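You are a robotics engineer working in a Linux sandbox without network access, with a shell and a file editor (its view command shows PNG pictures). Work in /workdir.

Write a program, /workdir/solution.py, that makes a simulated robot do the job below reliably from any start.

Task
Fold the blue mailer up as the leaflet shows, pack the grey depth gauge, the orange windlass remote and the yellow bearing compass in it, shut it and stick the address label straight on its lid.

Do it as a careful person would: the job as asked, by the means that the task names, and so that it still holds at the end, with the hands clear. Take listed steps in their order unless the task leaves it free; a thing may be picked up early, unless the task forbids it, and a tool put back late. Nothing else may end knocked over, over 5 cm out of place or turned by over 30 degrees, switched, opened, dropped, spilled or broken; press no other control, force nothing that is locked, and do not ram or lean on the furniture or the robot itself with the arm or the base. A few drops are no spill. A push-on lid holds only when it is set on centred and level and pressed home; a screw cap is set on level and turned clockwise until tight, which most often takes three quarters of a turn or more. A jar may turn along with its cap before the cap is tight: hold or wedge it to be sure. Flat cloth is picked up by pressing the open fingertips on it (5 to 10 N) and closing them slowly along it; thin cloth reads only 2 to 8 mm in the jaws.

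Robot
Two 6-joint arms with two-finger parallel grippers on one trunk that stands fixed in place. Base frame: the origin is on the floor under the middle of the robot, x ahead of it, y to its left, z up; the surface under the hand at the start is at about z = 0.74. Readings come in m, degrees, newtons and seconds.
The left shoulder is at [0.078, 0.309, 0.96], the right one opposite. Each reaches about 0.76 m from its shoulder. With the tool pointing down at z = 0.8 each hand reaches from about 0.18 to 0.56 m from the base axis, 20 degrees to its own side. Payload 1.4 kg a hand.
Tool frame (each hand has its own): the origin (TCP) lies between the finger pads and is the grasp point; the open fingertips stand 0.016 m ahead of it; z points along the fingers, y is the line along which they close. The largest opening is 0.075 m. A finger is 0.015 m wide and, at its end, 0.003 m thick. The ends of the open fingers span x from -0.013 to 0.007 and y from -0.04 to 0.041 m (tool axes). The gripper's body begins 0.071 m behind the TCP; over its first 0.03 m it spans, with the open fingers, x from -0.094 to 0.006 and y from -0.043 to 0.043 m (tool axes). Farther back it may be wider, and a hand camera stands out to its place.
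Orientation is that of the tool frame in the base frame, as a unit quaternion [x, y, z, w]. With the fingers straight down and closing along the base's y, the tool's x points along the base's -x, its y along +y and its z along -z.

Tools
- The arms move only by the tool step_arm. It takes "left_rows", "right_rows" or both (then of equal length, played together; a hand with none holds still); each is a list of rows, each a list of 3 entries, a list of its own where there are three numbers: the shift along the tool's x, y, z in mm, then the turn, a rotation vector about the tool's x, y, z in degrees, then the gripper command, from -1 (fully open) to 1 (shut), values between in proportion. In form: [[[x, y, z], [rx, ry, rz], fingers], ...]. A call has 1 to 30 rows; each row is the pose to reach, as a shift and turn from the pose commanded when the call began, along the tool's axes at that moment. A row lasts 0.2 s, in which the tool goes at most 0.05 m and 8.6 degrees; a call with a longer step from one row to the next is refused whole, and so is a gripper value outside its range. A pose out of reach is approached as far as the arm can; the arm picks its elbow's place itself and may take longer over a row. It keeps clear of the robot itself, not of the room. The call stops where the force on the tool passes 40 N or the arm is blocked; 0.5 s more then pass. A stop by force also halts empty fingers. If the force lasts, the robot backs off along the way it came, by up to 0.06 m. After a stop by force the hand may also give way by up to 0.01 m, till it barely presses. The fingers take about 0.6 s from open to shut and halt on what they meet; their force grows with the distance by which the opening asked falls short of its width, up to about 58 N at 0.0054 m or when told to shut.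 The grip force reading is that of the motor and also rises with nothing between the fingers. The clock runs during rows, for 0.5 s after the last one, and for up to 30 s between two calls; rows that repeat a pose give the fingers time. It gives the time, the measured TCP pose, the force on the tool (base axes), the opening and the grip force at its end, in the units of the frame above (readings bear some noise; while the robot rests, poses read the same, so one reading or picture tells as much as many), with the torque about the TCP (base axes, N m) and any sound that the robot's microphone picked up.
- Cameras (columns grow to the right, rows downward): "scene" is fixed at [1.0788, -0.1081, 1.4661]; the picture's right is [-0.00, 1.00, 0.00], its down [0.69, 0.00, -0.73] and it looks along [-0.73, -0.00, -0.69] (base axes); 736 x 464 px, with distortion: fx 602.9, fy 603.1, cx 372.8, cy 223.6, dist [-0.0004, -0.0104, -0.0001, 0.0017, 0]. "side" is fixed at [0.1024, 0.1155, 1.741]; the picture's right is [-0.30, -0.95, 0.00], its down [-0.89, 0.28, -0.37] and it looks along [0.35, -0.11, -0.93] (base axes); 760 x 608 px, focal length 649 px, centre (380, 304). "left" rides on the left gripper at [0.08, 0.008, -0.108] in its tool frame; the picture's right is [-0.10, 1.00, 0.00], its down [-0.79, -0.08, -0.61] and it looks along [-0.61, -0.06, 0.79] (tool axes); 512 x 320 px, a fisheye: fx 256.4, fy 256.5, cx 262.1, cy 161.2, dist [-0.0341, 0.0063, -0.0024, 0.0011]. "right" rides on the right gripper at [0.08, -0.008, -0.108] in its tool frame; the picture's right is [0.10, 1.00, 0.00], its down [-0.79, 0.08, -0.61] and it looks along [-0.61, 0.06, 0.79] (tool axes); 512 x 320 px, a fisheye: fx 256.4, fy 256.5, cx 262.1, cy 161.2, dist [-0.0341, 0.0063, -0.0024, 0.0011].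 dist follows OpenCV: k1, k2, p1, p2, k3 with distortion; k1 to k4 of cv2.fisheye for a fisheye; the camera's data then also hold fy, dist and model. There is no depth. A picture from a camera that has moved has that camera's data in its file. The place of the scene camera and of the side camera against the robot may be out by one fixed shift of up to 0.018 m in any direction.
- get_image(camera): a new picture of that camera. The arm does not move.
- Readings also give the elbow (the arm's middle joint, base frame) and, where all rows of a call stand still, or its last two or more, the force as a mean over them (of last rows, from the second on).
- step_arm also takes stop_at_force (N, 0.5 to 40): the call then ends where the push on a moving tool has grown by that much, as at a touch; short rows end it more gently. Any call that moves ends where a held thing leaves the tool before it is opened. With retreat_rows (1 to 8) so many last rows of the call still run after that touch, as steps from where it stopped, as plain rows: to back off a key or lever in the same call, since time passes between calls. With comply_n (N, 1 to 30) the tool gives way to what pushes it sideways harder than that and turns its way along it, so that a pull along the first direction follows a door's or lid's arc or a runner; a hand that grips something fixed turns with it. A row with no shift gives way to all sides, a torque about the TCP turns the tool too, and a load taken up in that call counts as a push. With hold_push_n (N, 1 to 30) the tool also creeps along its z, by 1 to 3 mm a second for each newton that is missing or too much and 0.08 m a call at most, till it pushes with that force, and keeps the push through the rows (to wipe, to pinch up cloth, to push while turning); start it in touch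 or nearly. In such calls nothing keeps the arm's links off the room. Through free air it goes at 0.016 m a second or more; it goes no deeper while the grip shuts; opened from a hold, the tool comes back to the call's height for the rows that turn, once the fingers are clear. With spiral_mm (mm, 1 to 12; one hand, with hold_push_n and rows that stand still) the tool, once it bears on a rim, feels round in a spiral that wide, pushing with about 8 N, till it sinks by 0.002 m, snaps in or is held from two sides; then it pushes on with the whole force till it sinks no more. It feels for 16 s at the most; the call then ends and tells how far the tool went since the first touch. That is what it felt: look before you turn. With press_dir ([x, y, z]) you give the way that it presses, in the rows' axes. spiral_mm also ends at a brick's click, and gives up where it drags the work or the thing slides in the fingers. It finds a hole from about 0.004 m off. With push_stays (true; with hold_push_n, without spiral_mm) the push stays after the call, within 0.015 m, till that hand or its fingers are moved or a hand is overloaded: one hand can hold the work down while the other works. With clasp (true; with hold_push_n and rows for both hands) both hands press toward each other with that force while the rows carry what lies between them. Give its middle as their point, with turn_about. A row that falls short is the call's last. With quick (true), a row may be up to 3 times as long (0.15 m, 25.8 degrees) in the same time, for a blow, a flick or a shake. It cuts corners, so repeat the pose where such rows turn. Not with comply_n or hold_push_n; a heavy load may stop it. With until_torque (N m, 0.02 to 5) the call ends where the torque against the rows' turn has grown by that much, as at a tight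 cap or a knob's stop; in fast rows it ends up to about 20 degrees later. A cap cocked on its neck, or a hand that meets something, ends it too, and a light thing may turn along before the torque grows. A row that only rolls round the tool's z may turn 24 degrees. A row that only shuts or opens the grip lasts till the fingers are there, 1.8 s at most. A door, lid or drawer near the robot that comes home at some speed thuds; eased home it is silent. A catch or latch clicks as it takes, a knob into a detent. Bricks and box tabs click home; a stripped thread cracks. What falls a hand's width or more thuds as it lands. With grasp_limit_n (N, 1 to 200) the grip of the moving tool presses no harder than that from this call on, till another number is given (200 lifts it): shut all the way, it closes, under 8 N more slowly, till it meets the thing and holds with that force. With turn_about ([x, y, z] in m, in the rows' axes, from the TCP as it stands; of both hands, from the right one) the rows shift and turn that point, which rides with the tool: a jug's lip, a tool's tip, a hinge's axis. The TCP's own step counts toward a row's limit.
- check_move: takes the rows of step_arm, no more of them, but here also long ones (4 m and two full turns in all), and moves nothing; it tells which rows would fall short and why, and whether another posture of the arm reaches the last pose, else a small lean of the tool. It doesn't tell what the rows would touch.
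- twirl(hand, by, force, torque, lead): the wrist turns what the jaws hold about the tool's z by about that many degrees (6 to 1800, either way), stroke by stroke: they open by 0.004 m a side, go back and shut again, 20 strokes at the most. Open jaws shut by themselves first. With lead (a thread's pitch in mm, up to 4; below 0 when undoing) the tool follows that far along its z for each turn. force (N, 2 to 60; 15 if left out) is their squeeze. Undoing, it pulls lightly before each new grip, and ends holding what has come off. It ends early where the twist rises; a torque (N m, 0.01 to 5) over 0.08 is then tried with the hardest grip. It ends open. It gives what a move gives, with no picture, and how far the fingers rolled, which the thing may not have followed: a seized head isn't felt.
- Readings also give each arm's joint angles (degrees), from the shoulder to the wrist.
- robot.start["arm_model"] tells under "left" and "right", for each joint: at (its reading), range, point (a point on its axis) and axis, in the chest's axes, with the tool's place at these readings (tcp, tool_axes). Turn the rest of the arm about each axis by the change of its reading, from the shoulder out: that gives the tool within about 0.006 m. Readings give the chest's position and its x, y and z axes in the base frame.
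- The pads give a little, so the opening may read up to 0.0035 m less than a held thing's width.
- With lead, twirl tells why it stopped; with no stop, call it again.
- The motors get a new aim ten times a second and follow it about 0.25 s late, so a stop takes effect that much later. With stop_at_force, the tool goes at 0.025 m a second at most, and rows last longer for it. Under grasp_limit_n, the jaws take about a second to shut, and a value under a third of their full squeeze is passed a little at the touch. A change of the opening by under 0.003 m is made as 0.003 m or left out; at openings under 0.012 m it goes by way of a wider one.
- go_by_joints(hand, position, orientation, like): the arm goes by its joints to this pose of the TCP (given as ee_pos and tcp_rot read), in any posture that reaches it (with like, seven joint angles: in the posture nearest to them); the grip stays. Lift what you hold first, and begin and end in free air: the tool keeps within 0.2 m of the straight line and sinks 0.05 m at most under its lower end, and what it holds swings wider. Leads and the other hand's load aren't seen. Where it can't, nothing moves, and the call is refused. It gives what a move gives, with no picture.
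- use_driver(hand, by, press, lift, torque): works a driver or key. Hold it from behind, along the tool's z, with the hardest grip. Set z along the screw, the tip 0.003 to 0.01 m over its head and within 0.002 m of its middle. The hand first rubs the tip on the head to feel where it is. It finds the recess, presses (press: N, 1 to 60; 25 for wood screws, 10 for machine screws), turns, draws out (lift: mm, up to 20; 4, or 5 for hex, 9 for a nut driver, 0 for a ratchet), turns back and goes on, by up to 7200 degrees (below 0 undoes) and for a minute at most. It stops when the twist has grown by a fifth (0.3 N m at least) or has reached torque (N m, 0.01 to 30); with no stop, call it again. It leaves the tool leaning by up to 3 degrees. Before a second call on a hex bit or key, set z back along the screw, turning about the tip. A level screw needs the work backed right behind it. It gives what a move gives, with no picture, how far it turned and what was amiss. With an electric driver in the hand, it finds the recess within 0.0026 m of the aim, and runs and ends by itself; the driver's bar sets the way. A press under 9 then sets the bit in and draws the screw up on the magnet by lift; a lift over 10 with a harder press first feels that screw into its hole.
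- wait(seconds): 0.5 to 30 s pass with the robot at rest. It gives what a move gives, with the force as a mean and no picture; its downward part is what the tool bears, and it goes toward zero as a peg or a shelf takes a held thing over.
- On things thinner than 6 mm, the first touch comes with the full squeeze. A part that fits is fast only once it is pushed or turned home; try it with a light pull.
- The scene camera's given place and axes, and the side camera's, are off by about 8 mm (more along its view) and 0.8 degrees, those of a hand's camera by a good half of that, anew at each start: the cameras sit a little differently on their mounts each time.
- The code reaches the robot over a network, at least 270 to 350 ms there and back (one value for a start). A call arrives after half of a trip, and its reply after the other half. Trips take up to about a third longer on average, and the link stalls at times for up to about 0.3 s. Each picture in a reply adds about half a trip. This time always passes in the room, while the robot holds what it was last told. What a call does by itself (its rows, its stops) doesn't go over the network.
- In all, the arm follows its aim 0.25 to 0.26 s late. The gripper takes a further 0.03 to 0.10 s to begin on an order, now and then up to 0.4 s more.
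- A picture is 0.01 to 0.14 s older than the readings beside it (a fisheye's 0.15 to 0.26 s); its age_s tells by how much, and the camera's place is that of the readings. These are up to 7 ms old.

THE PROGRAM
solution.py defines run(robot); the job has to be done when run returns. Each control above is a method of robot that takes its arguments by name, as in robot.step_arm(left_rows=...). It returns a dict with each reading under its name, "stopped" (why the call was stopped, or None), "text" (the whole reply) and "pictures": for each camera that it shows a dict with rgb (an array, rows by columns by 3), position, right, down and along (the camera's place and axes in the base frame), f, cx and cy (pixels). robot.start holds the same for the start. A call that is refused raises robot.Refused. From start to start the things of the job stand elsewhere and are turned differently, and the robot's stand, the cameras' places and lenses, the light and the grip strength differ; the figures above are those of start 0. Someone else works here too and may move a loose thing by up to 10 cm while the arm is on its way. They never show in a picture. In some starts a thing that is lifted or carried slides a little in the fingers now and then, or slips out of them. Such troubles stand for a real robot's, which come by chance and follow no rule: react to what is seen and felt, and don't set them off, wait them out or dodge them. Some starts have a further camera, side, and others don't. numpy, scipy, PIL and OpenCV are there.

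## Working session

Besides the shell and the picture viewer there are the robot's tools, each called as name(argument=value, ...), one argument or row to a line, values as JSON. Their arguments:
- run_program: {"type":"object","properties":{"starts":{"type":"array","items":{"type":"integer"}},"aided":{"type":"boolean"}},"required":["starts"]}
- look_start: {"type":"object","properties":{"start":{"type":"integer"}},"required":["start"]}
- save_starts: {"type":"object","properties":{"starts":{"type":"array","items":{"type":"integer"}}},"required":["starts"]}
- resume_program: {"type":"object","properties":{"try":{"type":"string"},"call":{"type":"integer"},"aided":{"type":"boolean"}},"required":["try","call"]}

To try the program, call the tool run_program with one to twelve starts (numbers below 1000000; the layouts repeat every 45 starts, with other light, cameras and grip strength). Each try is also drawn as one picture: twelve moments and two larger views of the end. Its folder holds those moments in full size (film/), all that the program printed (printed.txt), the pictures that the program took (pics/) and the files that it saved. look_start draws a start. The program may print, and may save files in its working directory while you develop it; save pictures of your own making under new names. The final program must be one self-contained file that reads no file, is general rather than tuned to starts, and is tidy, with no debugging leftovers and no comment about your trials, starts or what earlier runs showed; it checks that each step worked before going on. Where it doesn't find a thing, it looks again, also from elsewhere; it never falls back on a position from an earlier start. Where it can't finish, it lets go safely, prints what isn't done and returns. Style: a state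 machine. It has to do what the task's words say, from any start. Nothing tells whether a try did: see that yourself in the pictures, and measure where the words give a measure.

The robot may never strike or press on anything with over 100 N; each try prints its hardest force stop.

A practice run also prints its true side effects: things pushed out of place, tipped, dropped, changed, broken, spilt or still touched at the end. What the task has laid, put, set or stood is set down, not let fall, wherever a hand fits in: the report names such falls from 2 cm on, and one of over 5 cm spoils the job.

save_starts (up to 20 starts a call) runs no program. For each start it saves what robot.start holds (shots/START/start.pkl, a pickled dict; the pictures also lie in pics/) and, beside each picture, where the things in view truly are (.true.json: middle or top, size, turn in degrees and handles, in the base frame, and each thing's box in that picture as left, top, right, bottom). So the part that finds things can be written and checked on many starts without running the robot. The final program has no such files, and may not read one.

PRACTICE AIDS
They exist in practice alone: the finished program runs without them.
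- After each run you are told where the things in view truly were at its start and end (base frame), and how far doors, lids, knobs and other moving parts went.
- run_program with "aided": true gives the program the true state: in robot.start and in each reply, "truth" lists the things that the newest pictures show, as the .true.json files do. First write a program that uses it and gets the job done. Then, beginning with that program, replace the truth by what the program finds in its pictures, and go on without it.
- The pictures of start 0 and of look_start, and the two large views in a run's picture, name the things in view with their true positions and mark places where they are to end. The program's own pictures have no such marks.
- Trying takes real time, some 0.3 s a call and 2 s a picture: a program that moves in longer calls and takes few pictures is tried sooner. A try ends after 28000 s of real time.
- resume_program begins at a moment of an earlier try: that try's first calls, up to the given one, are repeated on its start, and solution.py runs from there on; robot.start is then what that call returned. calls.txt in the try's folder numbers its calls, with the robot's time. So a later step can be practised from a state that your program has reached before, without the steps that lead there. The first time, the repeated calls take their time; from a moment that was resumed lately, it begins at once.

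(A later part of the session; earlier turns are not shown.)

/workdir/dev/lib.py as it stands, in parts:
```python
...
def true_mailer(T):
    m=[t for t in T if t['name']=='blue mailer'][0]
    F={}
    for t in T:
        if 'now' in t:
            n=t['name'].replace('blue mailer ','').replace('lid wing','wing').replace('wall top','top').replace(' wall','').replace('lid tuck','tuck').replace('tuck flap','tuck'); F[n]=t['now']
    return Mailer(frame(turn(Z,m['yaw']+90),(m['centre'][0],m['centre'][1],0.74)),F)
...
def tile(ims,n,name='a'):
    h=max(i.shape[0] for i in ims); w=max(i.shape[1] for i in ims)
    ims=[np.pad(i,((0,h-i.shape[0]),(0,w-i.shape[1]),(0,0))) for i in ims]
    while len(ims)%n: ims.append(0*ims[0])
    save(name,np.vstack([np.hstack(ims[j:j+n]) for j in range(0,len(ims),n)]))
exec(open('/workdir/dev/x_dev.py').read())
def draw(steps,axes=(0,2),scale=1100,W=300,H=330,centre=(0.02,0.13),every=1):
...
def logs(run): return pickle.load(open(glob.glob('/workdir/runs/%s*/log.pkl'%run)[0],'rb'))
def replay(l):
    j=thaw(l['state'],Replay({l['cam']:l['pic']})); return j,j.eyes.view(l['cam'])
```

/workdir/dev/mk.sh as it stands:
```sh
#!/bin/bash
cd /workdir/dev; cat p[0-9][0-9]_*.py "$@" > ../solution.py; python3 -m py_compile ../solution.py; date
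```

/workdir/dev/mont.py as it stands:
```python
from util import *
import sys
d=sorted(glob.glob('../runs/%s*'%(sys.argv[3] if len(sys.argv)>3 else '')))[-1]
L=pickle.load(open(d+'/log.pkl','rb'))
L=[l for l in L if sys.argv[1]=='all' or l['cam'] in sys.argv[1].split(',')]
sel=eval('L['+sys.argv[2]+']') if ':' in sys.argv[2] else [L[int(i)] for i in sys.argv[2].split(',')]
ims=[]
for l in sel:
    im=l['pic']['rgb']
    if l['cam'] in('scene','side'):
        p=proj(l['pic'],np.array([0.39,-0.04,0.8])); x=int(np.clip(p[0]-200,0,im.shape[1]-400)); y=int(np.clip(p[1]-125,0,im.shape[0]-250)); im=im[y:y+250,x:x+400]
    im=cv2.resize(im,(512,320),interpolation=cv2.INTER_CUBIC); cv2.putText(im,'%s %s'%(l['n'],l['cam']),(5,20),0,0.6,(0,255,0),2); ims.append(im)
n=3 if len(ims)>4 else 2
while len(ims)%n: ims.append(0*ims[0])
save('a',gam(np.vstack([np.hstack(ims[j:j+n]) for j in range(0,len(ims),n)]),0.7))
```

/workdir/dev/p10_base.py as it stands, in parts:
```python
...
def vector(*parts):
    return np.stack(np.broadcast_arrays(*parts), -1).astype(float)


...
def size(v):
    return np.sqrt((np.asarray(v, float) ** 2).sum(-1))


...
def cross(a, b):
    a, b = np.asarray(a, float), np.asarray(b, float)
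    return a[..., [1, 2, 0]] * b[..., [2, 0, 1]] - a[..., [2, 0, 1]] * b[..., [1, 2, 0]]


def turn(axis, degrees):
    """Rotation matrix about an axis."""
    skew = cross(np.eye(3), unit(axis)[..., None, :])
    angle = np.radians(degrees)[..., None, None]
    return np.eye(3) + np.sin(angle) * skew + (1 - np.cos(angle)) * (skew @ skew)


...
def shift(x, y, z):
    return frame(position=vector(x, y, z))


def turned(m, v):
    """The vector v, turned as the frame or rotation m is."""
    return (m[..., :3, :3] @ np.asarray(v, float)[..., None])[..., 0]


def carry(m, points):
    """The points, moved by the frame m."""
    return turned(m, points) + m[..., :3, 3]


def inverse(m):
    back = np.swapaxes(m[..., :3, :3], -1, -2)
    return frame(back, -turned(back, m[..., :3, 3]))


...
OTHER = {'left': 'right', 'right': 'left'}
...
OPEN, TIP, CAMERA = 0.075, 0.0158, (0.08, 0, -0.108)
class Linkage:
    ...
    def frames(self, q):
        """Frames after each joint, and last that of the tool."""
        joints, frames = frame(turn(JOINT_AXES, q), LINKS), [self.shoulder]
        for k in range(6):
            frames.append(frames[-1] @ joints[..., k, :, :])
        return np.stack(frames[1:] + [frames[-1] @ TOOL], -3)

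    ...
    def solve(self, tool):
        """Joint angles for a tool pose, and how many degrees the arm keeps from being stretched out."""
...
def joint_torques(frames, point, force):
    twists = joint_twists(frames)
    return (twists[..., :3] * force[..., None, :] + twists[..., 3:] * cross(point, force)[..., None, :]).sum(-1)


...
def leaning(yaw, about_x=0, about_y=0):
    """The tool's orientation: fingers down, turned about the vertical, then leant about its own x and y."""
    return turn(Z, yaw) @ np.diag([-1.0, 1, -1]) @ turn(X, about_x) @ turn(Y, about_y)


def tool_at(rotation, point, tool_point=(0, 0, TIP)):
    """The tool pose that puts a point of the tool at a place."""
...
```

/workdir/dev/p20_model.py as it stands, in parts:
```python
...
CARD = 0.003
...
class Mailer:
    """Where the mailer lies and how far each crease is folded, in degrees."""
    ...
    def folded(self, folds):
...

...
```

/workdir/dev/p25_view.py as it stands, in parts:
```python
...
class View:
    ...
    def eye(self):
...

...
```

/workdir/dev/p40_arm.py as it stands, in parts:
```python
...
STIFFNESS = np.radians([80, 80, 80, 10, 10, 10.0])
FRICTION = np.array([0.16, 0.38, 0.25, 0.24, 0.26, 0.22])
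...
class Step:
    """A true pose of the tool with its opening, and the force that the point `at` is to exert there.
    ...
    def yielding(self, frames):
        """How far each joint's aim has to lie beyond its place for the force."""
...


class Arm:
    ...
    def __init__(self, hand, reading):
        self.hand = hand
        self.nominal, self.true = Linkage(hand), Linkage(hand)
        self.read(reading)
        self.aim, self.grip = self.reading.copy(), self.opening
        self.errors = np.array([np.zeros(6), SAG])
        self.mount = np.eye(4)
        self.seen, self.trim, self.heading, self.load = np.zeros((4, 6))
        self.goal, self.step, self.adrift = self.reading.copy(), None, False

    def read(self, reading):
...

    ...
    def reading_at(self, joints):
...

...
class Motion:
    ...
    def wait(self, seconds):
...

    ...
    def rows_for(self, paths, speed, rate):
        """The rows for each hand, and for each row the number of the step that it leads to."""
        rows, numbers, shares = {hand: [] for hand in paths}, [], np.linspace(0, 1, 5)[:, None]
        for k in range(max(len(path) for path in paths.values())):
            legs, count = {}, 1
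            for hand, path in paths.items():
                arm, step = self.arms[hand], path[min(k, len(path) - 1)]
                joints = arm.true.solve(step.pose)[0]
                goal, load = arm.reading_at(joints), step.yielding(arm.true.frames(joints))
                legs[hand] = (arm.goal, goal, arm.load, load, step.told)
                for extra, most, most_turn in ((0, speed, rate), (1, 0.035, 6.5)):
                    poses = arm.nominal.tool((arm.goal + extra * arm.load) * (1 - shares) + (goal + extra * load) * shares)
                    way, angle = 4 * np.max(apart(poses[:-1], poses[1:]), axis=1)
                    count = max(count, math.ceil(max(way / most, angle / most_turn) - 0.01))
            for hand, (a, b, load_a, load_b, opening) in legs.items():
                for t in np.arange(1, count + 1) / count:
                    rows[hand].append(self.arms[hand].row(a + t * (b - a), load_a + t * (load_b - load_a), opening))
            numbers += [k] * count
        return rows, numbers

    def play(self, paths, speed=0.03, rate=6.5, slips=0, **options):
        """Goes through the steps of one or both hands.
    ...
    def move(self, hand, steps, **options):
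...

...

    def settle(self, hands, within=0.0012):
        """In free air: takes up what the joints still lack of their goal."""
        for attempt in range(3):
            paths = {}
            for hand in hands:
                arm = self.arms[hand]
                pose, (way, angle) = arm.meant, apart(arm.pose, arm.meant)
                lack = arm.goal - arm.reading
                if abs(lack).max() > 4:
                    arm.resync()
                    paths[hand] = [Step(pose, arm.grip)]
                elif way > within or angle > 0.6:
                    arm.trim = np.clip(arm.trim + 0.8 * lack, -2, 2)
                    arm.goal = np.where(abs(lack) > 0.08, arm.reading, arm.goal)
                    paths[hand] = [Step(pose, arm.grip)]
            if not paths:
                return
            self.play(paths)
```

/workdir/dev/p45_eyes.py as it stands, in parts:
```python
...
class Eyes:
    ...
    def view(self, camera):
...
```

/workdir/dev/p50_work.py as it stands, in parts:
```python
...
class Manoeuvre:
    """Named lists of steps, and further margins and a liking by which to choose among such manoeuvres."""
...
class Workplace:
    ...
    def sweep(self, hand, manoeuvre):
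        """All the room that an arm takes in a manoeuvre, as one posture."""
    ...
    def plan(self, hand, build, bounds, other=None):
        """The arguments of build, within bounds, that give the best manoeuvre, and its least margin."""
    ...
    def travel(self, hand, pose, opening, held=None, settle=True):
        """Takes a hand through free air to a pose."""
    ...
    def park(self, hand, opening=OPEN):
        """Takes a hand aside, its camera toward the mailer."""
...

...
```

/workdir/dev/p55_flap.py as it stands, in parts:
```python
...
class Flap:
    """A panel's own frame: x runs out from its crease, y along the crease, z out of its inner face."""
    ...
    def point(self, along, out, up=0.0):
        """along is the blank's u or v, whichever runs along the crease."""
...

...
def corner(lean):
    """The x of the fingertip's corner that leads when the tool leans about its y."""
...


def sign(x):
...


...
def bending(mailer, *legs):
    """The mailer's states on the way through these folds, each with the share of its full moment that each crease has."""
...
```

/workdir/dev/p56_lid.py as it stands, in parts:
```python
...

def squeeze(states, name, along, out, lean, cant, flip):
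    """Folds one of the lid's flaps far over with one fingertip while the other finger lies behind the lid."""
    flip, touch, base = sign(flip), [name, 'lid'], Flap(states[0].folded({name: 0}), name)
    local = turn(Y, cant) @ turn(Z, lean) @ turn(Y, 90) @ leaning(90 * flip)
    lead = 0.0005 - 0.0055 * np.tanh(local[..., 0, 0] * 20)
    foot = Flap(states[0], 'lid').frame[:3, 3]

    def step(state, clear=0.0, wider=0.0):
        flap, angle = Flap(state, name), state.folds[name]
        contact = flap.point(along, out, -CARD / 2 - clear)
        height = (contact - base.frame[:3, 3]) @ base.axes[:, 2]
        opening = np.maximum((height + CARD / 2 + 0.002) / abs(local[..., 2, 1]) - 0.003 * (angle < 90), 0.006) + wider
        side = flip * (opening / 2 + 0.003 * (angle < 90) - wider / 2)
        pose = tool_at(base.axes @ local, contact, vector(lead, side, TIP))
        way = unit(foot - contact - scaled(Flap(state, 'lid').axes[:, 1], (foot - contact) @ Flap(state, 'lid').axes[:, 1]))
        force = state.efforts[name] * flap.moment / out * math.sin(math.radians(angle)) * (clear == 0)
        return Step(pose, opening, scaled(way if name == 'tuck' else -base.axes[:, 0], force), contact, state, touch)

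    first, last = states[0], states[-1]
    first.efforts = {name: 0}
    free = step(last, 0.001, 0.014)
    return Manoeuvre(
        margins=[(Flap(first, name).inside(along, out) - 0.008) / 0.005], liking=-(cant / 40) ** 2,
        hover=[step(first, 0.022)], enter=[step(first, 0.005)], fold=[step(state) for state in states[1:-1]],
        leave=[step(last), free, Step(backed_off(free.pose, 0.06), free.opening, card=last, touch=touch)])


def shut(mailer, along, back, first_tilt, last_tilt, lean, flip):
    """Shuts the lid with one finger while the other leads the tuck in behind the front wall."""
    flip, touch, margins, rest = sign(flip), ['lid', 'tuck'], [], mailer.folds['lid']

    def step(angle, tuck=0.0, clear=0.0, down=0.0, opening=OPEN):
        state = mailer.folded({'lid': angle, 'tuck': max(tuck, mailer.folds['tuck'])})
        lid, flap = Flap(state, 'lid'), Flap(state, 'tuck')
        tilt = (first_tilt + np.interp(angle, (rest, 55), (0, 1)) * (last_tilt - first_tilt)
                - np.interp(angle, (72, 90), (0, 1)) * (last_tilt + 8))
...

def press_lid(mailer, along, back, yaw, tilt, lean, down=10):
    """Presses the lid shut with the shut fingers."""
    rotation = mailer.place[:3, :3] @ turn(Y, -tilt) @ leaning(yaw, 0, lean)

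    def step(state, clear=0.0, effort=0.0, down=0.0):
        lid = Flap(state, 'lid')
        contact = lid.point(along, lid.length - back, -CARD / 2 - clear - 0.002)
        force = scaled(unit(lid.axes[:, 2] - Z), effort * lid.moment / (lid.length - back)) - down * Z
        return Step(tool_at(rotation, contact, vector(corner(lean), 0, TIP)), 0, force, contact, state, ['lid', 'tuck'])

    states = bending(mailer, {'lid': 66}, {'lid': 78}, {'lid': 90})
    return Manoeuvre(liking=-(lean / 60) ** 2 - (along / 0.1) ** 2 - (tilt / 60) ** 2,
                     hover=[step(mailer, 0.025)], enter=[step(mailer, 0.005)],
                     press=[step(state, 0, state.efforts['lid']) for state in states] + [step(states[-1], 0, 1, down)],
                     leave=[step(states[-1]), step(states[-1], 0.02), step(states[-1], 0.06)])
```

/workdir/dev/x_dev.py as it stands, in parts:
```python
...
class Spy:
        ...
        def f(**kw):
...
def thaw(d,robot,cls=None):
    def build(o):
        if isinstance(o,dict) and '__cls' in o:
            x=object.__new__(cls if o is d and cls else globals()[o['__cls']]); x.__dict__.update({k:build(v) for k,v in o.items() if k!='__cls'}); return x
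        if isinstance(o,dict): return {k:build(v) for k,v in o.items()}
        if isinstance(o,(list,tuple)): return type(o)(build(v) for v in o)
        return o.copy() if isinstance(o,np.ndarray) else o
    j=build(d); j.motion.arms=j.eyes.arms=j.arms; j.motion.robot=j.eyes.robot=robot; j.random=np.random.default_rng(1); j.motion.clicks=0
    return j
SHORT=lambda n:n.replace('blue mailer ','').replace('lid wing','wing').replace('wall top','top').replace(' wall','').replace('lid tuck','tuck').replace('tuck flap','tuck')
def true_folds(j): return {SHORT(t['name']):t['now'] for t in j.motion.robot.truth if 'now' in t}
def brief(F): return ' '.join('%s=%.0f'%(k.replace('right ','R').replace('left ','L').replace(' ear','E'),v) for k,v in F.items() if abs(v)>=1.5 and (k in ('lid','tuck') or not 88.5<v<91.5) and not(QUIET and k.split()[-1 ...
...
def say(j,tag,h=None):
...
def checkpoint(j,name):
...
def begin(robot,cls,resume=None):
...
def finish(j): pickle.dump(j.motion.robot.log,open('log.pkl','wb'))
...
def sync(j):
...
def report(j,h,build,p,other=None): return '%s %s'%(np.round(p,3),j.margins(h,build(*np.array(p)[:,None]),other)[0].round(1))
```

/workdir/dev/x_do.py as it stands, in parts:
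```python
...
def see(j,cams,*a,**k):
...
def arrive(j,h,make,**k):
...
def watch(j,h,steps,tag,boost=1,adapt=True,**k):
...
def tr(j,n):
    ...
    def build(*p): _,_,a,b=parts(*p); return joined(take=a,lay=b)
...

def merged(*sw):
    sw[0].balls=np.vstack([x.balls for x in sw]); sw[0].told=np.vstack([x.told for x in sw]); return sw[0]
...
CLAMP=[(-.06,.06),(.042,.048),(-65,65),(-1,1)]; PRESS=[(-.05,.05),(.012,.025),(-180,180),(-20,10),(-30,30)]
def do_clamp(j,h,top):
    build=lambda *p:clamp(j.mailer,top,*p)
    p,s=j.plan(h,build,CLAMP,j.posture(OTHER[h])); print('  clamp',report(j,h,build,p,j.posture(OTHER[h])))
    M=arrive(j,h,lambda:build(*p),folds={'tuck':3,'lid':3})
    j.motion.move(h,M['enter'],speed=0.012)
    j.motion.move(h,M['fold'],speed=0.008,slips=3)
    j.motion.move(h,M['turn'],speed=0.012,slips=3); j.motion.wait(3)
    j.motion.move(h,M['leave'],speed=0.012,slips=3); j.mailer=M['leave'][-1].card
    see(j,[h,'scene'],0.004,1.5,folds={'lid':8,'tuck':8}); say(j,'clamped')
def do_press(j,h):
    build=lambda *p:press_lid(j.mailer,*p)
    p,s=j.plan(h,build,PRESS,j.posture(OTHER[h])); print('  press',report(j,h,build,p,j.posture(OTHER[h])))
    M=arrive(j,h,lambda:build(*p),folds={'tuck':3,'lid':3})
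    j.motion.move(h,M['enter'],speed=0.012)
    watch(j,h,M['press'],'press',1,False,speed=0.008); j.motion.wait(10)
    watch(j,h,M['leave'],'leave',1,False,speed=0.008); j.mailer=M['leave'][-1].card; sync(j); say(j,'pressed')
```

```bash
cd /workdir/dev; cp p56_lid.py old/p56_clamp_straddle.py; python - <<'E'
s=open('p56_lid.py').read()
a=s.index("def shut("); b=s.index("def press_lid(")
new='''def shutting(mailer, tuck=108):
    """The mailer's states while the lid is tipped over, its tuck is bent in, and that is led down behind the front wall."""
    rest = mailer.folds['tuck']
    states = bending(mailer, {'lid': max(20, mailer.folds['lid'] + 3), 'tuck': rest + 5}, {'lid': 52, 'tuck': rest + 11},
                     {'lid': 54, 'tuck': 82}, {'lid': 55, 'tuck': 95}, {'lid': 56, 'tuck': tuck - 3}, {'lid': 58, 'tuck': tuck},
                     {'lid': 62, 'tuck': tuck}, {'lid': 67, 'tuck': tuck - 1})
    for state in states:
        lid, flap = Flap(state, 'lid'), Flap(state, 'tuck')
        backward = state.efforts['tuck'] * flap.moment / TUCK_LEVER * flap.axes[:, 2] @ mailer.place[:3, 0]
        state.steadying = max(2.4 * (backward - 1.2), 0)
    return states[:-6], states[-6:]


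def lead_tuck(mailer, along, first_tilt, last_tilt, lean, flip, tuck=108):
    """One fingertip on the tuck tips the lid over, bends the tuck in and leads it behind the front wall."""
    tipping, leading = shutting(mailer, tuck)

    def step(state, clear=0.0, share=1.0):
        lid, flap = Flap(state, 'lid'), Flap(state, 'tuck')
        tilt = first_tilt + np.interp(state.folds['lid'] + state.folds['tuck'], (50, 150), (0, 1)) * (last_tilt - first_tilt)
        rotation = mailer.place[:3, :3] @ turn(Y, -tilt) @ leaning(90 * sign(flip), 0, lean)
        contact = flap.point(along, TUCK_LEVER, -CARD / 2 - clear)
        edge = 0.002 * np.clip(4 * rotation[..., 1] @ flap.axes[:, 2], -1, 1)
        force = np.zeros(3)
        if not clear:
            levers = [cross(flap.point(0, TUCK_LEVER) - f.point(0, 0), f.axes[:, 1]) for f in (flap, lid)] + [lid.axes[:, 1]]
            moments = (state.efforts['tuck'] * flap.moment, state.efforts['lid'] * lid.moment - state.steadying * LID_LEVER, 0)
            force = share * np.linalg.solve(levers, moments)
        return Step(tool_at(rotation, contact, vector(corner(lean), edge, TIP)), 0, force, contact, state, ['tuck'])

    last = leading[-1]
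    return Manoeuvre(
        liking=last_tilt / 100 - (lean / 60) ** 2 - (along / 0.05) ** 2 - (first_tilt / 60) ** 2,
        hover=[step(mailer, 0.02)], enter=[step(mailer, 0.004)], tip=[step(state) for state in tipping],
        lead=[step(state) for state in leading], leave=[step(last, 0.006), step(last, 0.03)])


def steady(mailer, along, yaw, about_x, about_y, tuck=108):
    """The other hand bears on the lid close to its hinge, which keeps the mailer from sliding away."""
    tipping, leading = shutting(mailer, tuck)
    rotation = mailer.place[:3, :3] @ leaning(yaw, about_x, about_y)

    def step(state, clear=0.0, force=0.0):
        lid = Flap(state, 'lid')
        contact = lid.point(along, LID_LEVER, -CARD / 2 - clear)
        lead = np.tanh(8 * lid.axes[:, 2] @ rotation)
        pose = tool_at(rotation, contact, vector(0.0005 + 0.0055 * lead[..., 0], 0.002 * lead[..., 1], TIP))
        return Step(pose, 0, force * lid.axes[:, 2], contact, state, ['lid', 'back'])

    local = Flap(leading[0], 'lid').axes[:, 2] @ rotation
    shut = [mailer.folded({'lid': angle, 'tuck': 180 - angle}) for angle in (78, 90)]
    return Manoeuvre(
        margins=[(local[..., 2] + local[..., 0] - 0.1) / 0.3, (local[..., 2] - 0.55) / 0.2], liking=local[..., 2],
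        hover=[step(tipping[-1], 0.02)], enter=[step(tipping[-1], 0.002)],
        lead=[step(state, 0, state.steadying) for state in leading], hold=[step(leading[-1], 0, 10)],
        press=[step(state, 0, 13) for state in shut], leave=[step(shut[-1]), step(shut[-1], 0.03)])


'''
s=s[:a]+new+s[b:]
s=s.replace("def squeeze(","TUCK_LEVER, LID_LEVER = 0.04, 0.02\n\n\ndef squeeze(",1)
open('p56_lid.py','w').write(s)

s=open('p40_arm.py').read()
s=s.replace("self.seen, self.trim, self.heading, self.load = np.zeros((4, 6))","self.seen, self.trim, self.heading, self.load, self.bias = np.zeros((5, 6))")
s=s.replace("""                goal, load = arm.reading_at(joints), step.yielding(arm.true.frames(joints))
""","""                goal, load = arm.reading_at(joints), step.yielding(arm.true.frames(joints))
                arm.bias = arm.bias * load.any()
                load = load + arm.bias
""")
s=s.replace("""    def settle(self""","""    def follow(self, hand, paths, within=0.0015, **options):
        \"\"\"Goes through the steps one by one, and makes up for what the given hand lags behind them.\"\"\"
        arm = self.arms[hand]
        for steps in zip(*paths.values()):
            for attempt in range(3):
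                self.play({name: [step] for name, step in zip(paths, steps)}, **options)
                if size(carry(arm.pose, (0, 0, TIP)) - carry(arm.meant, (0, 0, TIP))) < within:
                    break
                arm.bias = np.clip(arm.bias + 0.7 * (arm.goal - arm.reading), -3, 3)

    def settle(self""")
open('p40_arm.py','w').write(s)
s=open('x_dev.py').read()
s=s.replace("    j=build(d); j.motion.arms","    j=build(d)\n    for a in j.arms.values(): a.__dict__.setdefault('bias',np.zeros(6))\n    j.motion.arms")
open('x_dev.py','w').write(s)
s=open('x_do.py').read()
a=s.index("SHUT=["); b=s.index("def merged")
s=s[:a]+'''LEAD=[(-.03,.03),(-15,25),(25,65),(-35,35),(-1,1)]; STEADY=[(-180,180),(-45,45),(-45,45)]
def plan_shut(j,h,tuck=108):
    o=OTHER[h]; build=lambda *p:lead_tuck(j.mailer,*p,tuck)
    p,s=j.plan(h,build,LEAD); print('  lead',report(j,h,build,p))
    M=build(*p); sw=j.sweep(h,Manoeuvre(lead=M['tip'][-1:]+M['lead']+M['leave']))
    hold=lambda *p:steady(j.mailer,*p,tuck)
    ph,s=j.plan(o,hold,[(p[0]-.015,p[0]+.015)]+STEADY,sw); print('  steady',report(j,o,hold,ph,sw))
    return build,p,hold,ph
def do_shut(j,h,tuck=108):
    o=OTHER[h]; build,p,hold,ph=plan_shut(j,h,tuck); a=j.arms[h]
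    M=arrive(j,h,lambda:build(*p),folds={'tuck':3,'lid':3}); H=hold(*ph); m0=j.mailer
    def tell(tag,st): j.eyes.view('scene'); say(j,'%s [%s] lag %s'%(tag,brief({n:st.card.folds[n] for n in('lid','tuck')}).replace('lag',''),(turned(inverse(m0.place),carry(a.pose,(0,0,TIP))-carry(a.meant,(0,0,TIP)))*1000).round(1)),h); print('      ',a.bias.round(1),tr(j,'blue mailer'))
    j.motion.move(h,M['enter'],speed=0.012)
    for st in M['tip']: j.motion.move(h,st,speed=0.008); tell('tip',st)
    j.mailer=M['tip'][-1].card; j.travel(o,H['hover'][0].pose,0); see(j,[o,h,'scene'],0.006,2,folds={'lid':4,'tuck':4}); 
    j.mailer=Mailer(j.mailer.place,m0.folds); M,H=build(*p),hold(*ph)
    j.motion.move(o,H['hover']+H['enter'],speed=0.01); say(j,'on',o)
    for s1,s2 in zip(M['lead'],H['lead']): j.motion.follow(h,{h:[s1],o:[s2]},speed=0.005); tell('lead',s1)
    j.motion.play({h:M['leave'],o:H['hold']},speed=0.005); tell('leave',s1); say(j,'hold',o)
    watch(j,o,H['press'],'press',1,False,speed=0.005); j.motion.wait(10); j.motion.move(o,H['leave'],speed=0.008); j.mailer=H['leave'][-1].card
    see(j,[h,'scene'],0.004,1.5,folds={'lid':8}); say(j,'shut')
'''+s[b:]
s=s[:s.index("def do_clamp")]+s[s.index("def do_press"):]
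open('x_do.py','w').write(s)
E
cat > t21.py <<'E'
from lib import *
exec(open('x_do.py').read())
j=load('054','tuck1'); print(j.mailer.place[:3,3],brief(j.mailer.folds))
for x in (0.33,0.36,0.398):
    j.mailer.place[0,3]=x
    for h in ('right','left'): print(x,h); build,p,hold,ph=plan_shut(j,h)
M,H=build(*p),hold(*ph)
for s in M['tip']+M['lead']: print(brief(s.card.folds),s.force,turned(Flap(s.card,'tuck').axes.T,s.force),s.card.steadying)
ims=draw(M['enter']+M['tip'])+[np.minimum(a,b) for a,b in zip(draw(M['lead']),draw(H['lead']))]+draw(H['press'])
tile([cv2.resize(i,None,fx=.8,fy=.8,interpolation=cv2.INTER_AREA) for i in ims],6)
E
python t21.py
```

```text
[0.398 0.032 0.74 ] lid=2 tuck=44 Lwing=95
0.33 right
  lead [ -0.002  12.674  28.783 -11.48    0.071] [1.6 1.5 2.  0.9 2.  1.5]
  steady [  0.001  74.342 -17.257  18.424] [1.6 2.  1.7 2.  2.  2.  2.3 1.9]
0.33 left
  lead [-0.     9.862 26.761 -7.587 -0.026] [1.6 1.5 2.  1.2 2.  1.4]
  steady [ -0.013 -69.037  13.777  21.359] [1.4 2.  2.  2.  2.  2.  2.3 1.9]
0.36 right
  lead [ -0.003  14.664  36.222 -14.009   0.991] [1.5 1.6 2.  1.3 2.  1.9]
  steady [ -0.009  75.663 -13.588  17.935] [1.6 2.  2.  2.  2.  2.  2.3 1.8]
0.36 left
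  lead [ 0.    10.826 34.997 -9.054 -0.258] [1.6 1.6 2.  1.4 2.  1.8]
  steady [ -0.014 135.542   2.606 -25.912] [1.5 2.  1.6 2.  2.  2.  2.5 1.7]
0.398 right
  lead [ -0.002  19.123  53.342 -14.987   0.051] [1.2 1.7 2.  1.5 2.  2. ]
  steady [  0.001  80.358 -11.652  16.656] [1.4 2.  2.  2.  2.  2.  2.1 1.7]
0.398 left
  lead [ 0.003 16.082 52.865 -7.785 -0.726] [1.5 1.6 2.  1.6 2.  2. ]
  steady [ -0.011 -75.76    7.294  20.719] [0.9 2.  2.  2.  2.  2.  2.  1.6]
lid=20 tuck=49 Lwing=95 [-0.118 -0.001 -0.57 ] [-0.105  0.     0.573] 0
lid=36 tuck=52 Lwing=95 [ 0.104  0.001 -0.923] [-0.152 -0.     0.917] 0
lid=52 tuck=55 Lwing=95 [ 0.501  0.005 -1.168] [-0.16  0.    1.26] 0
lid=53 tuck=68 Lwing=95 [ 2.403  0.023 -1.858] [-1.122  0.     2.822] 0.5695966485108835
lid=54 tuck=82 Lwing=95 [ 4.293  0.042 -1.793] [-1.749 -0.     4.311] 4.466791098756694
lid=55 tuck=95 Lwing=95 [ 4.926  0.048 -1.345] [-1.364 -0.     4.921] 7.2703060231743315
lid=56 tuck=105 Lwing=95 [ 5.378  0.052 -0.974] [-0.901  0.     5.391] 9.297382001135428
lid=58 tuck=108 Lwing=95 [ 5.532  0.054 -0.717] [-0.716  0.     5.532] 9.959268552432775
lid=62 tuck=108 Lwing=95 [ 5.562  0.054 -0.362] [-0.682  0.     5.532] 10.163847124817991
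lid=67 tuck=107 Lwing=95 [5.457 0.053 0.019] [-0.661  0.     5.418] 10.03178547578765
```

View /workdir/v/a.png

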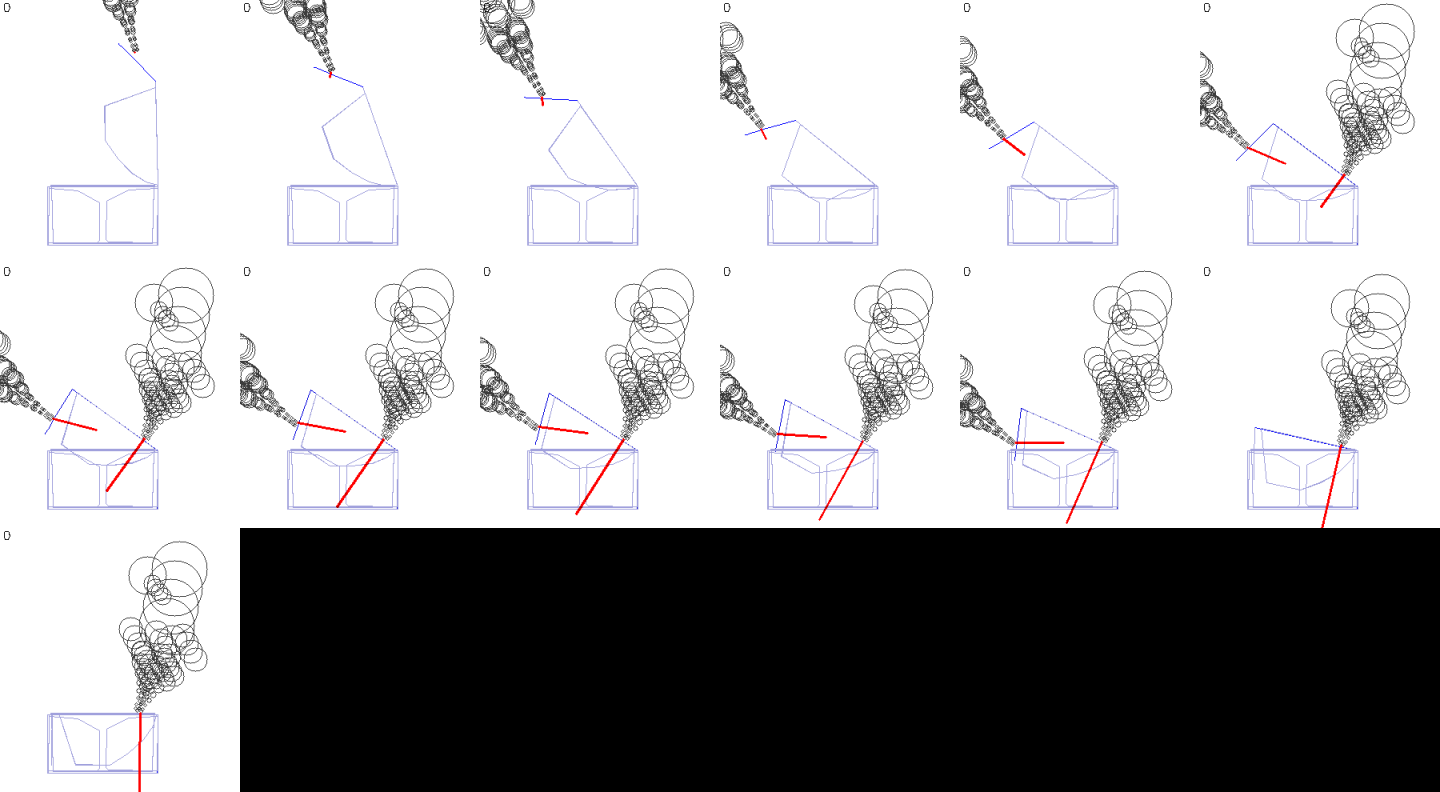

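```bash
cd /workdir/dev; python - <<'E'
s=open('p56_lid.py').read()
s=s.replace("    return states[:-6], states[-6:]\n","    first = sum(state.folds['tuck'] < rest + 12 for state in states)\n    return states[:first], states[first:]\n")
s=s.replace("max(2.4 * (backward - 1.2), 0)","max(2.2 * (backward - 1.2), 0)")
open('p56_lid.py','w').write(s)
E
cat > e35.py <<'E'
def run(robot):
    j=begin(robot,Workplace,('054','tuck1'))
    try:
        s=j.arms['right'].step; j.motion.move('right',[Step(s.pose,.0095,told=0),Step(s.pose,.03),Step(s.pose,.03),Step(shift(0,0,.05)@s.pose,.03)],slips=2); j.park('right'); j.park('left')
        do_shut(j,'left'); j.park('left'); j.park('right'); j.motion.wait(20); sync(j); say(j,'end'); checkpoint(j,'shut')
    finally: finish(j)
E
./mk.sh x_dev.py x_do.py e35.py
```

```text
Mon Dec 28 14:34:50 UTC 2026
```

resume_program(
  try="054_start14",
  call=646,
  aided=true,
)

```text
start 14: the program ran to its end; ended at 1519 s after 64 calls; force stops 0; side effects: none; picture: runs/058_start14/film.png
truly, at the start (base frame, m): blue mailer middle [0.394, -0.033, 0.741], turned -76.0 degrees; grey depth gauge middle [0.628, 0.269, 0.758], turned -97.0 degrees; blue mailer inside top [0.397, -0.032, 0.743], turned -76.0 degrees; orange windlass remote middle [0.538, 0.275, 0.758], turned -90.0 degrees; yellow bearing compass middle [0.454, 0.281, 0.758], turned -94.0 degrees; address label middle [0.533, -0.335, 0.815], turned -53.0 degrees; blue mailer front wall middle [0.302, -0.057, 0.741], turned to 0.0 degrees (shut 90.0, open 0.0); blue mailer right front ear middle [0.334, -0.18, 0.741], turned to -0.0 degrees (shut 90.0, open 0.0); blue mailer right outer wall middle [0.427, -0.166, 0.741], turned to 0.0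 degrees (shut 90.0, open 0.0); blue mailer right wall top middle [0.436, -0.202, 0.741], turned to 0.0 degrees (shut 90.0, open 0.0); blue mailer right inner wall middle [0.445, -0.237, 0.741], turned to 0.0 degrees (shut 90.0, open 0.0); blue mailer left front ear middle [0.271, 0.067, 0.741], turned to -0.0 degrees (shut 90.0, open 0.0); blue mailer right back ear middle [0.516, -0.134, 0.741], turned to 0.0 degrees (shut 90.0, open 0.0); blue mailer back wall middle [0.486, -0.01, 0.741], turned to -0.0 degrees (shut 90.0, open 0.0); blue mailer left outer wall middle [0.36, 0.099, 0.741], turned to 0.0 degrees (shut 90.0, open 0.0); blue mailer left wall top middle [0.351, 0.135, 0.741], turned to 0.0 degrees (shut 90.0, open 0.0)
truly, at the end (base frame, m): blue mailer middle [0.41, 0.031, 0.741], turned -90.0 degrees; grey depth gauge middle [0.421, 0.082, 0.752], turned -177.0 degrees; orange windlass remote middle [0.41, 0.027, 0.752], turned -180.0 degrees; address label middle [0.533, -0.335, 0.815], turned -53.0 degrees; blue mailer left lid wing middle [0.406, 0.122, 0.824], turned to 93.5 degrees (shut 90.0, open 0.0); blue mailer left wall top middle [0.409, 0.131, 0.809], turned to 75.2 degrees (shut 90.0, open 0.0); blue mailer left front ear middle [0.375, 0.131, 0.774], turned to 89.6 degrees (shut 90.0, open 0.0); blue mailer left outer wall middle [0.409, 0.135, 0.775], turned to 89.8 degrees (shut 90.0, open 0.0); blue mailer left inner wall middle [0.409, 0.128, 0.777], turned to 103.9 degrees (shut 90.0, open 0.0); label feeder middle [0.563, -0.313, 0.777], turned -53.0 degrees; instrument board middle [0.543, 0.275, 0.744], turned -94.0 degrees; blue mailer right wall top middle [0.411, -0.069, 0.809], turned to 82.4 degrees (shut 90.0, open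 0.0); blue mailer right lid wing middle [0.407, -0.06, 0.824], turned to 92.1 degrees (shut 90.0, open 0.0); blue mailer tuck flap middle [0.347, 0.031, 0.865], turned to 64.0 degrees (shut 90.0, open 0.0); blue mailer right outer wall middle [0.411, -0.072, 0.775], turned to 89.6 degrees (shut 90.0, open 0.0); blue mailer right inner wall middle [0.41, -0.065, 0.776], turned to 96.9 degrees (shut 90.0, open 0.0)
truly, parts that move: blue mailer front wall turns from 90 (shut) to 0 (open) degrees: 0 at the start, 0 to 89.5 on the way, 89.5 at the end; blue mailer right front ear turns from 90 (shut) to 0 (open) degrees: -0 at the start, -0 to 89.6 on the way, 89.5 at the end; blue mailer right outer wall turns from 90 (shut) to 0 (open) degrees: 0 at the start, 0 to 89.7 on the way, 89.6 at the end; blue mailer right wall top turns from 90 (shut) to 0 (open) degrees: 0 at the start, 0 to 83.8 on the way, 82.4 at the end; blue mailer right inner wall turns from 90 (shut) to 0 (open) degrees: 0 at the start, 0 to 96.9 on the way, 96.9 at the end; blue mailer left front ear turns from 90 (shut) to 0 (open) degrees: -0 at the start, -0 to 89.6 on the way, 89.6 at the end; blue mailer right back ear turns from 90 (shut) to 0 (open) degrees: 0 at the start, 0 to 89.6 on the way, 89.5 at the end; blue mailer back wall turns from 90 (shut) to 0 (open) degrees: -0 at the start, -0 to 91.2 on the way, 91.1 at the end
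sq 0 F [ 1.  0. -0.] | tuck=73 lid=42 Rwing=92 Lwing=94 | [0.41, 0.032, 0.741] 1.0 0
676 lead [lid=53 tuck=69] lag [ 2.3  0.6 -0.1] l tip [-64.2  -3.1 123.6] op 0.0 sq 40 F [ 0. -0.  1.] | tuck=80 lid=46 Rwing=92 Lwing=94 |
       [-0.4 -0.5  0.   1.  -1.2 -0.4] mailer [0.41, 0.032, 0.741] yaw -89 tilt 0
679 lead [lid=54 tuck=82] lag [0.1 0.7 0.1] l tip [-63.   -3.  113.7] op 0.0 sq 40 F [-2.  1.  2.] | tuck=87 lid=49 Rwing=92 Lwing=94 |
       [-0.5 -0.5 -0.   1.  -1.2 -0.6] mailer [0.41, 0.032, 0.741] yaw -89 tilt 0
683 lead [lid=55 tuck=95] lag [-0.6  1.6 -1.4] l tip [-58.2  -2.1 103.3] op 0.0 sq 40 F [-3.  1.  1.] | tuck=96 lid=51 Rwing=92 Lwing=94 |
       [-0.4 -0.5 -0.  -0.1 -1.5 -0.5] mailer [0.41, 0.032, 0.741] yaw -89 tilt 0
685 lead [lid=56 tuck=105] lag [0.6 0.1 0.8] l tip [-52.1  -3.7  99.3] op 0.0 sq 40 F [-5.  1.  2.] | tuck=105 lid=54 Rwing=92 Lwing=94 |
       [-0.4 -0.5 -0.  -0.1 -1.5 -0.5] mailer [0.41, 0.032, 0.741] yaw -89 tilt 0
689 lead [lid=58 tuck=108] lag [ 1.3 -2.5 -0. ] l tip [-50.5  -6.2  93.9] op 0.0 sq 39 F [-3. -1.  1.] | tuck=110 lid=55 Rwing=92 Lwing=94 |
       [-0.6 -0.5  0.1  0.6 -0.6 -0.7] mailer [0.41, 0.032, 0.741] yaw -89 tilt 0
693 lead [lid=62 tuck=108] lag [ 1.  -0.2  1.7] l tip [-52.4  -4.   87.7] op 0.0 sq 40 F [-3. -0.  1.] | tuck=109 lid=55 Rwing=92 Lwing=94 |
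       [-0.6 -0.4  0.4  0.9 -2.  -0.4] mailer [0.41, 0.032, 0.741] yaw -89 tilt 0
696 lead [lid=67 tuck=107] lag [ 0.7 -0.  -0.5] l tip [-54.6  -3.8  75.5] op 0.0 sq 40 F [-2.  0.  0.] | tuck=110 lid=57 Rwing=92 Lwing=94 |
       [-0.6 -0.4  0.4  1.2 -2.2 -0.6] mailer [0.41, 0.032, 0.741] yaw -89 tilt 0
698 leave [lid=67 tuck=107] lag [ 0.   0.3 -0.6] l tip [-85.   -3.5  79. ] op 0.0 sq 40 F [-0. -0. -1.] | tuck=78 lid=62 Rwing=92 Lwing=94 |
       [-0. -0.  0.  0. -0. -0.] mailer [0.41, 0.032, 0.741] yaw -89 tilt 0
698 hold r tip [44.2 -6.4 76.5] op 0.0 sq 0 F [3. 0. 7.] | tuck=78 lid=62 Rwing=92 Lwing=94 | [0.41, 0.032, 0.741] 1.0 0
700 press [lid=78] lag 2.3 boost 0.98 r tip [43.1 -7.  73.6] op 0.0 sq 0 F [ 3.  2. 11.] | tuck=67 lid=68 Rwing=92 Lwing=94 |
702 press [lid=90] lag 3.6 boost 0.98 r tip [43.5 -6.9 70. ] op 0.0 sq 0 F [ 3.  0. 12.] | tuck=64 lid=84 Rwing=92 Lwing=94 |
  look ['left', 'scene'] q 0.71 [0.399 0.03 ] tuck 90/64 lid 91/70 right wing 90/92 left wing 95/94
706 shut  | tuck=64 lid=70 Rwing=92 Lwing=94 | [0.41, 0.032, 0.741] 1.0 0
710 end  | Lwing=94 Rwing=92 tuck=64 lid=52 | [0.41, 0.031, 0.741] 0.0 0
CHECKPOINT shut 710 t 1518.4
```

```bash
cd /workdir; head -18 runs/058_start14/printed.txt | cut -c1-200
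```

```text
  lead [ 0.002 15.631 52.849 -7.918 -0.282] [1.4 1.6 2.  1.6 2.  2. ]
  steady [ -0.01  -73.839   6.061  20.864] [0.9 2.  2.  2.  2.  2.  2.  1.5]
  look ['left', 'scene'] q 0.76 [0.399 0.032] tuck 46/48 right wing 90/92 left wing 95/94
660 tip [lid=20 tuck=51] lag [ 5.5 -2.5  1.5] l tip [ -7.1  -6.2 199.6] op 0.0 sq 40 F [ 2. -1.  2.] | tuck=60 lid=12 Rwing=92 Lwing=94 |
       [0. 0. 0. 0. 0. 0.] mailer [0.41, 0.032, 0.741] yaw -89 tilt 0
662 tip [lid=36 tuck=54] lag [ 6.2 -2.2  4.3] l tip [-39.1  -5.9 174.5] op 0.0 sq 40 F [1. 1. 2.] | tuck=67 lid=26 Rwing=92 Lwing=94 |
       [0. 0. 0. 0. 0. 0.] mailer [0.41, 0.032, 0.741] yaw -89 tilt 0
664 tip [lid=52 tuck=57] lag [ 4.2 -1.9  3.8] l tip [-64.2  -5.6 138.1] op 0.0 sq 40 F [ 0. -1.  1.] | tuck=74 lid=42 Rwing=92 Lwing=94 |
       [0. 0. 0. 0. 0. 0.] mailer [0.41, 0.032, 0.741] yaw -89 tilt 0
  look ['right', 'left', 'scene'] q 0.76 [0.397 0.031] tuck 70/73 lid 45/42 back 89/91 right wing 90/92 left wing 95/94
672 on r tip [51.9 -6.  84.6] op 0.0 sq 0 F [ 1.  0. -0.] | tuck=73 lid=42 Rwing=92 Lwing=94 | [0.41, 0.032, 0.741] 1.0 0
676 lead [lid=53 tuck=69] lag [ 2.3  0.6 -0.1] l tip [-64.2  -3.1 123.6] op 0.0 sq 40 F [ 0. -0.  1.] | tuck=80 lid=46 Rwing=92 Lwing=94 |
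       [-0.4 -0.5  0.   1.  -1.2 -0.4] mailer [0.41, 0.032, 0.741] yaw -89 tilt 0
679 lead [lid=54 tuck=82] lag [0.1 0.7 0.1] l tip [-63.   -3.  113.7] op 0.0 sq 40 F [-2.  1.  2.] | tuck=87 lid=49 Rwing=92 Lwing=94 |
       [-0.5 -0.5 -0.   1.  -1.2 -0.6] mailer [0.41, 0.032, 0.741] yaw -89 tilt 0
683 lead [lid=55 tuck=95] lag [-0.6  1.6 -1.4] l tip [-58.2  -2.1 103.3] op 0.0 sq 40 F [-3.  1.  1.] | tuck=96 lid=51 Rwing=92 Lwing=94 |
       [-0.4 -0.5 -0.  -0.1 -1.5 -0.5] mailer [0.41, 0.032, 0.741] yaw -89 tilt 0
685 lead [lid=56 tuck=105] lag [0.6 0.1 0.8] l tip [-52.1  -3.7  99.3] op 0.0 sq 40 F [-5.  1.  2.] | tuck=105 lid=54 Rwing=92 Lwing=94 |
```

```bash
cd /workdir/dev; cat > t22.py <<'E'
from lib import *
import sys
for l in logs(sys.argv[1]):
    if l['cam']!='scene' or not int(sys.argv[2])<=l['n']<=int(sys.argv[3]): continue
    j,v=replay(l); T=true_mailer(l['truth']); m=Mailer(j.mailer.place,j.mailer.folds|{k:x for k,x in T.folds.items() if k in('tuck','lid','back')})
    s='%d a %.1f t %.1f back %.1f'%(l['n'],m.folds['lid'],m.folds['tuck'],m.folds['back'])
    for h,n in (('left','tuck'),('right','lid')):
        a=j.arms[h]; fr=a.true.frames(a.joints); tip=carry(a.pose,(0,0,TIP))
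        tau=(a.aim-a.reading-a.trim-FRICTION*a.heading)*STIFFNESS
        J=np.array([joint_torques(fr,tip,e) for e in np.eye(3)]).T; w=1/(FRICTION*STIFFNESS)
        F=np.linalg.lstsq(J*w[:,None],tau*w,rcond=None)[0]; f=Flap(m,n)
        s+=' | %s at %s F %s'%(h[0],(carry(inverse(f.frame),tip)*1000).round(1),(f.axes.T@F).round(1))
    print(s)
E
python t22.py 058 658 704; python mont.py all -14:-2 058
```

```text
660 a 11.9 t 59.6 back 91.1 | l at [42.9 -6.2 -1.7] F [0.6 0.1 0.9] | r at [ 176.3 -387.6  113. ] F [-0.8 -0.3  0.3]
662 a 25.7 t 66.8 back 91.1 | l at [45.3 -5.9 -2. ] F [1.4 0.2 0.6] | r at [ 198.2 -387.6   67.7] F [-0.7 -0.3  0.5]
664 a 41.6 t 73.5 back 0.0 | l at [171.5  -5.6 231.5] F [-2.  -0.2  0.7] | r at [ -21.4 -387.6  304.3] F [-0.7 -0.3 -0.5]
671 a 41.7 t 73.2 back 91.1 | l at [46.2 -4.4 -2.3] F [ 0.8 -0.2  1.7] | r at [ 19.1  -7.5 -19.1] F [-0.3  0.5  0. ]
676 a 46.2 t 79.6 back 91.1 | l at [44.8 -3.1 -1. ] F [1.2 0.  0.6] | r at [17.5 -6.2 -4.4] F [0.1 0.1 0.6]
679 a 48.8 t 86.6 back 91.1 | l at [44.9 -3.  -1. ] F [ 0.2 -0.2  1.6] | r at [18.5 -6.4 -2.1] F [-0.   0.3  3. ]
683 a 51.4 t 96.2 back 91.1 | l at [44.7 -2.1 -0.3] F [-0.  -1.   4.2] | r at [18.5 -6.1 -1.2] F [0.1 0.1 5.6]
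685 a 54.3 t 105.4 back 91.1 | l at [39.6 -3.7 -0.8] F [-0.2 -0.7  2.9] | r at [18.6 -5.7  0. ] F [ 0.7 -0.4  6.7]
689 a 54.6 t 109.6 back 91.1 | l at [43.7 -6.2 -0.7] F [-0.8  0.   1.8] | r at [18.6 -5.7 -0. ] F [-0.1  0.1  7.9]
693 a 55.2 t 109.3 back 91.1 | l at [48.9 -4.  -0.8] F [ 0.6 -0.5  3.1] | r at [18.4 -5.9  0.2] F [-0.6  0.2  8.2]
696 a 56.8 t 109.7 back 91.1 | l at [58.1 -3.7 -0.9] F [ 0.1 -0.2  1.5] | r at [17.9 -6.5 -0. ] F [-0.9  0.1  8. ]
698 a 62.0 t 77.6 back 91.2 | l at [57.8 -3.4 -2.1] F [ 0.2 -0.2  0.9] | r at [17.9 -6.5 -0.2] F [ 0.1 -0.2  8.1]
700 a 68.4 t 66.6 back 91.2 | l at [45.3 -3.4 -2.1] F [ 0.1 -0.2  0.9] | r at [17.7 -7.   0.9] F [-1.7  0.6 11.6]
702 a 83.8 t 64.4 back 91.1 | l at [ 13.4  -3.3 -22.2] F [ 0.3 -0.2  0.8] | r at [16.7 -7.  -0.2] F [-0.3 -0.2 10.9]
```

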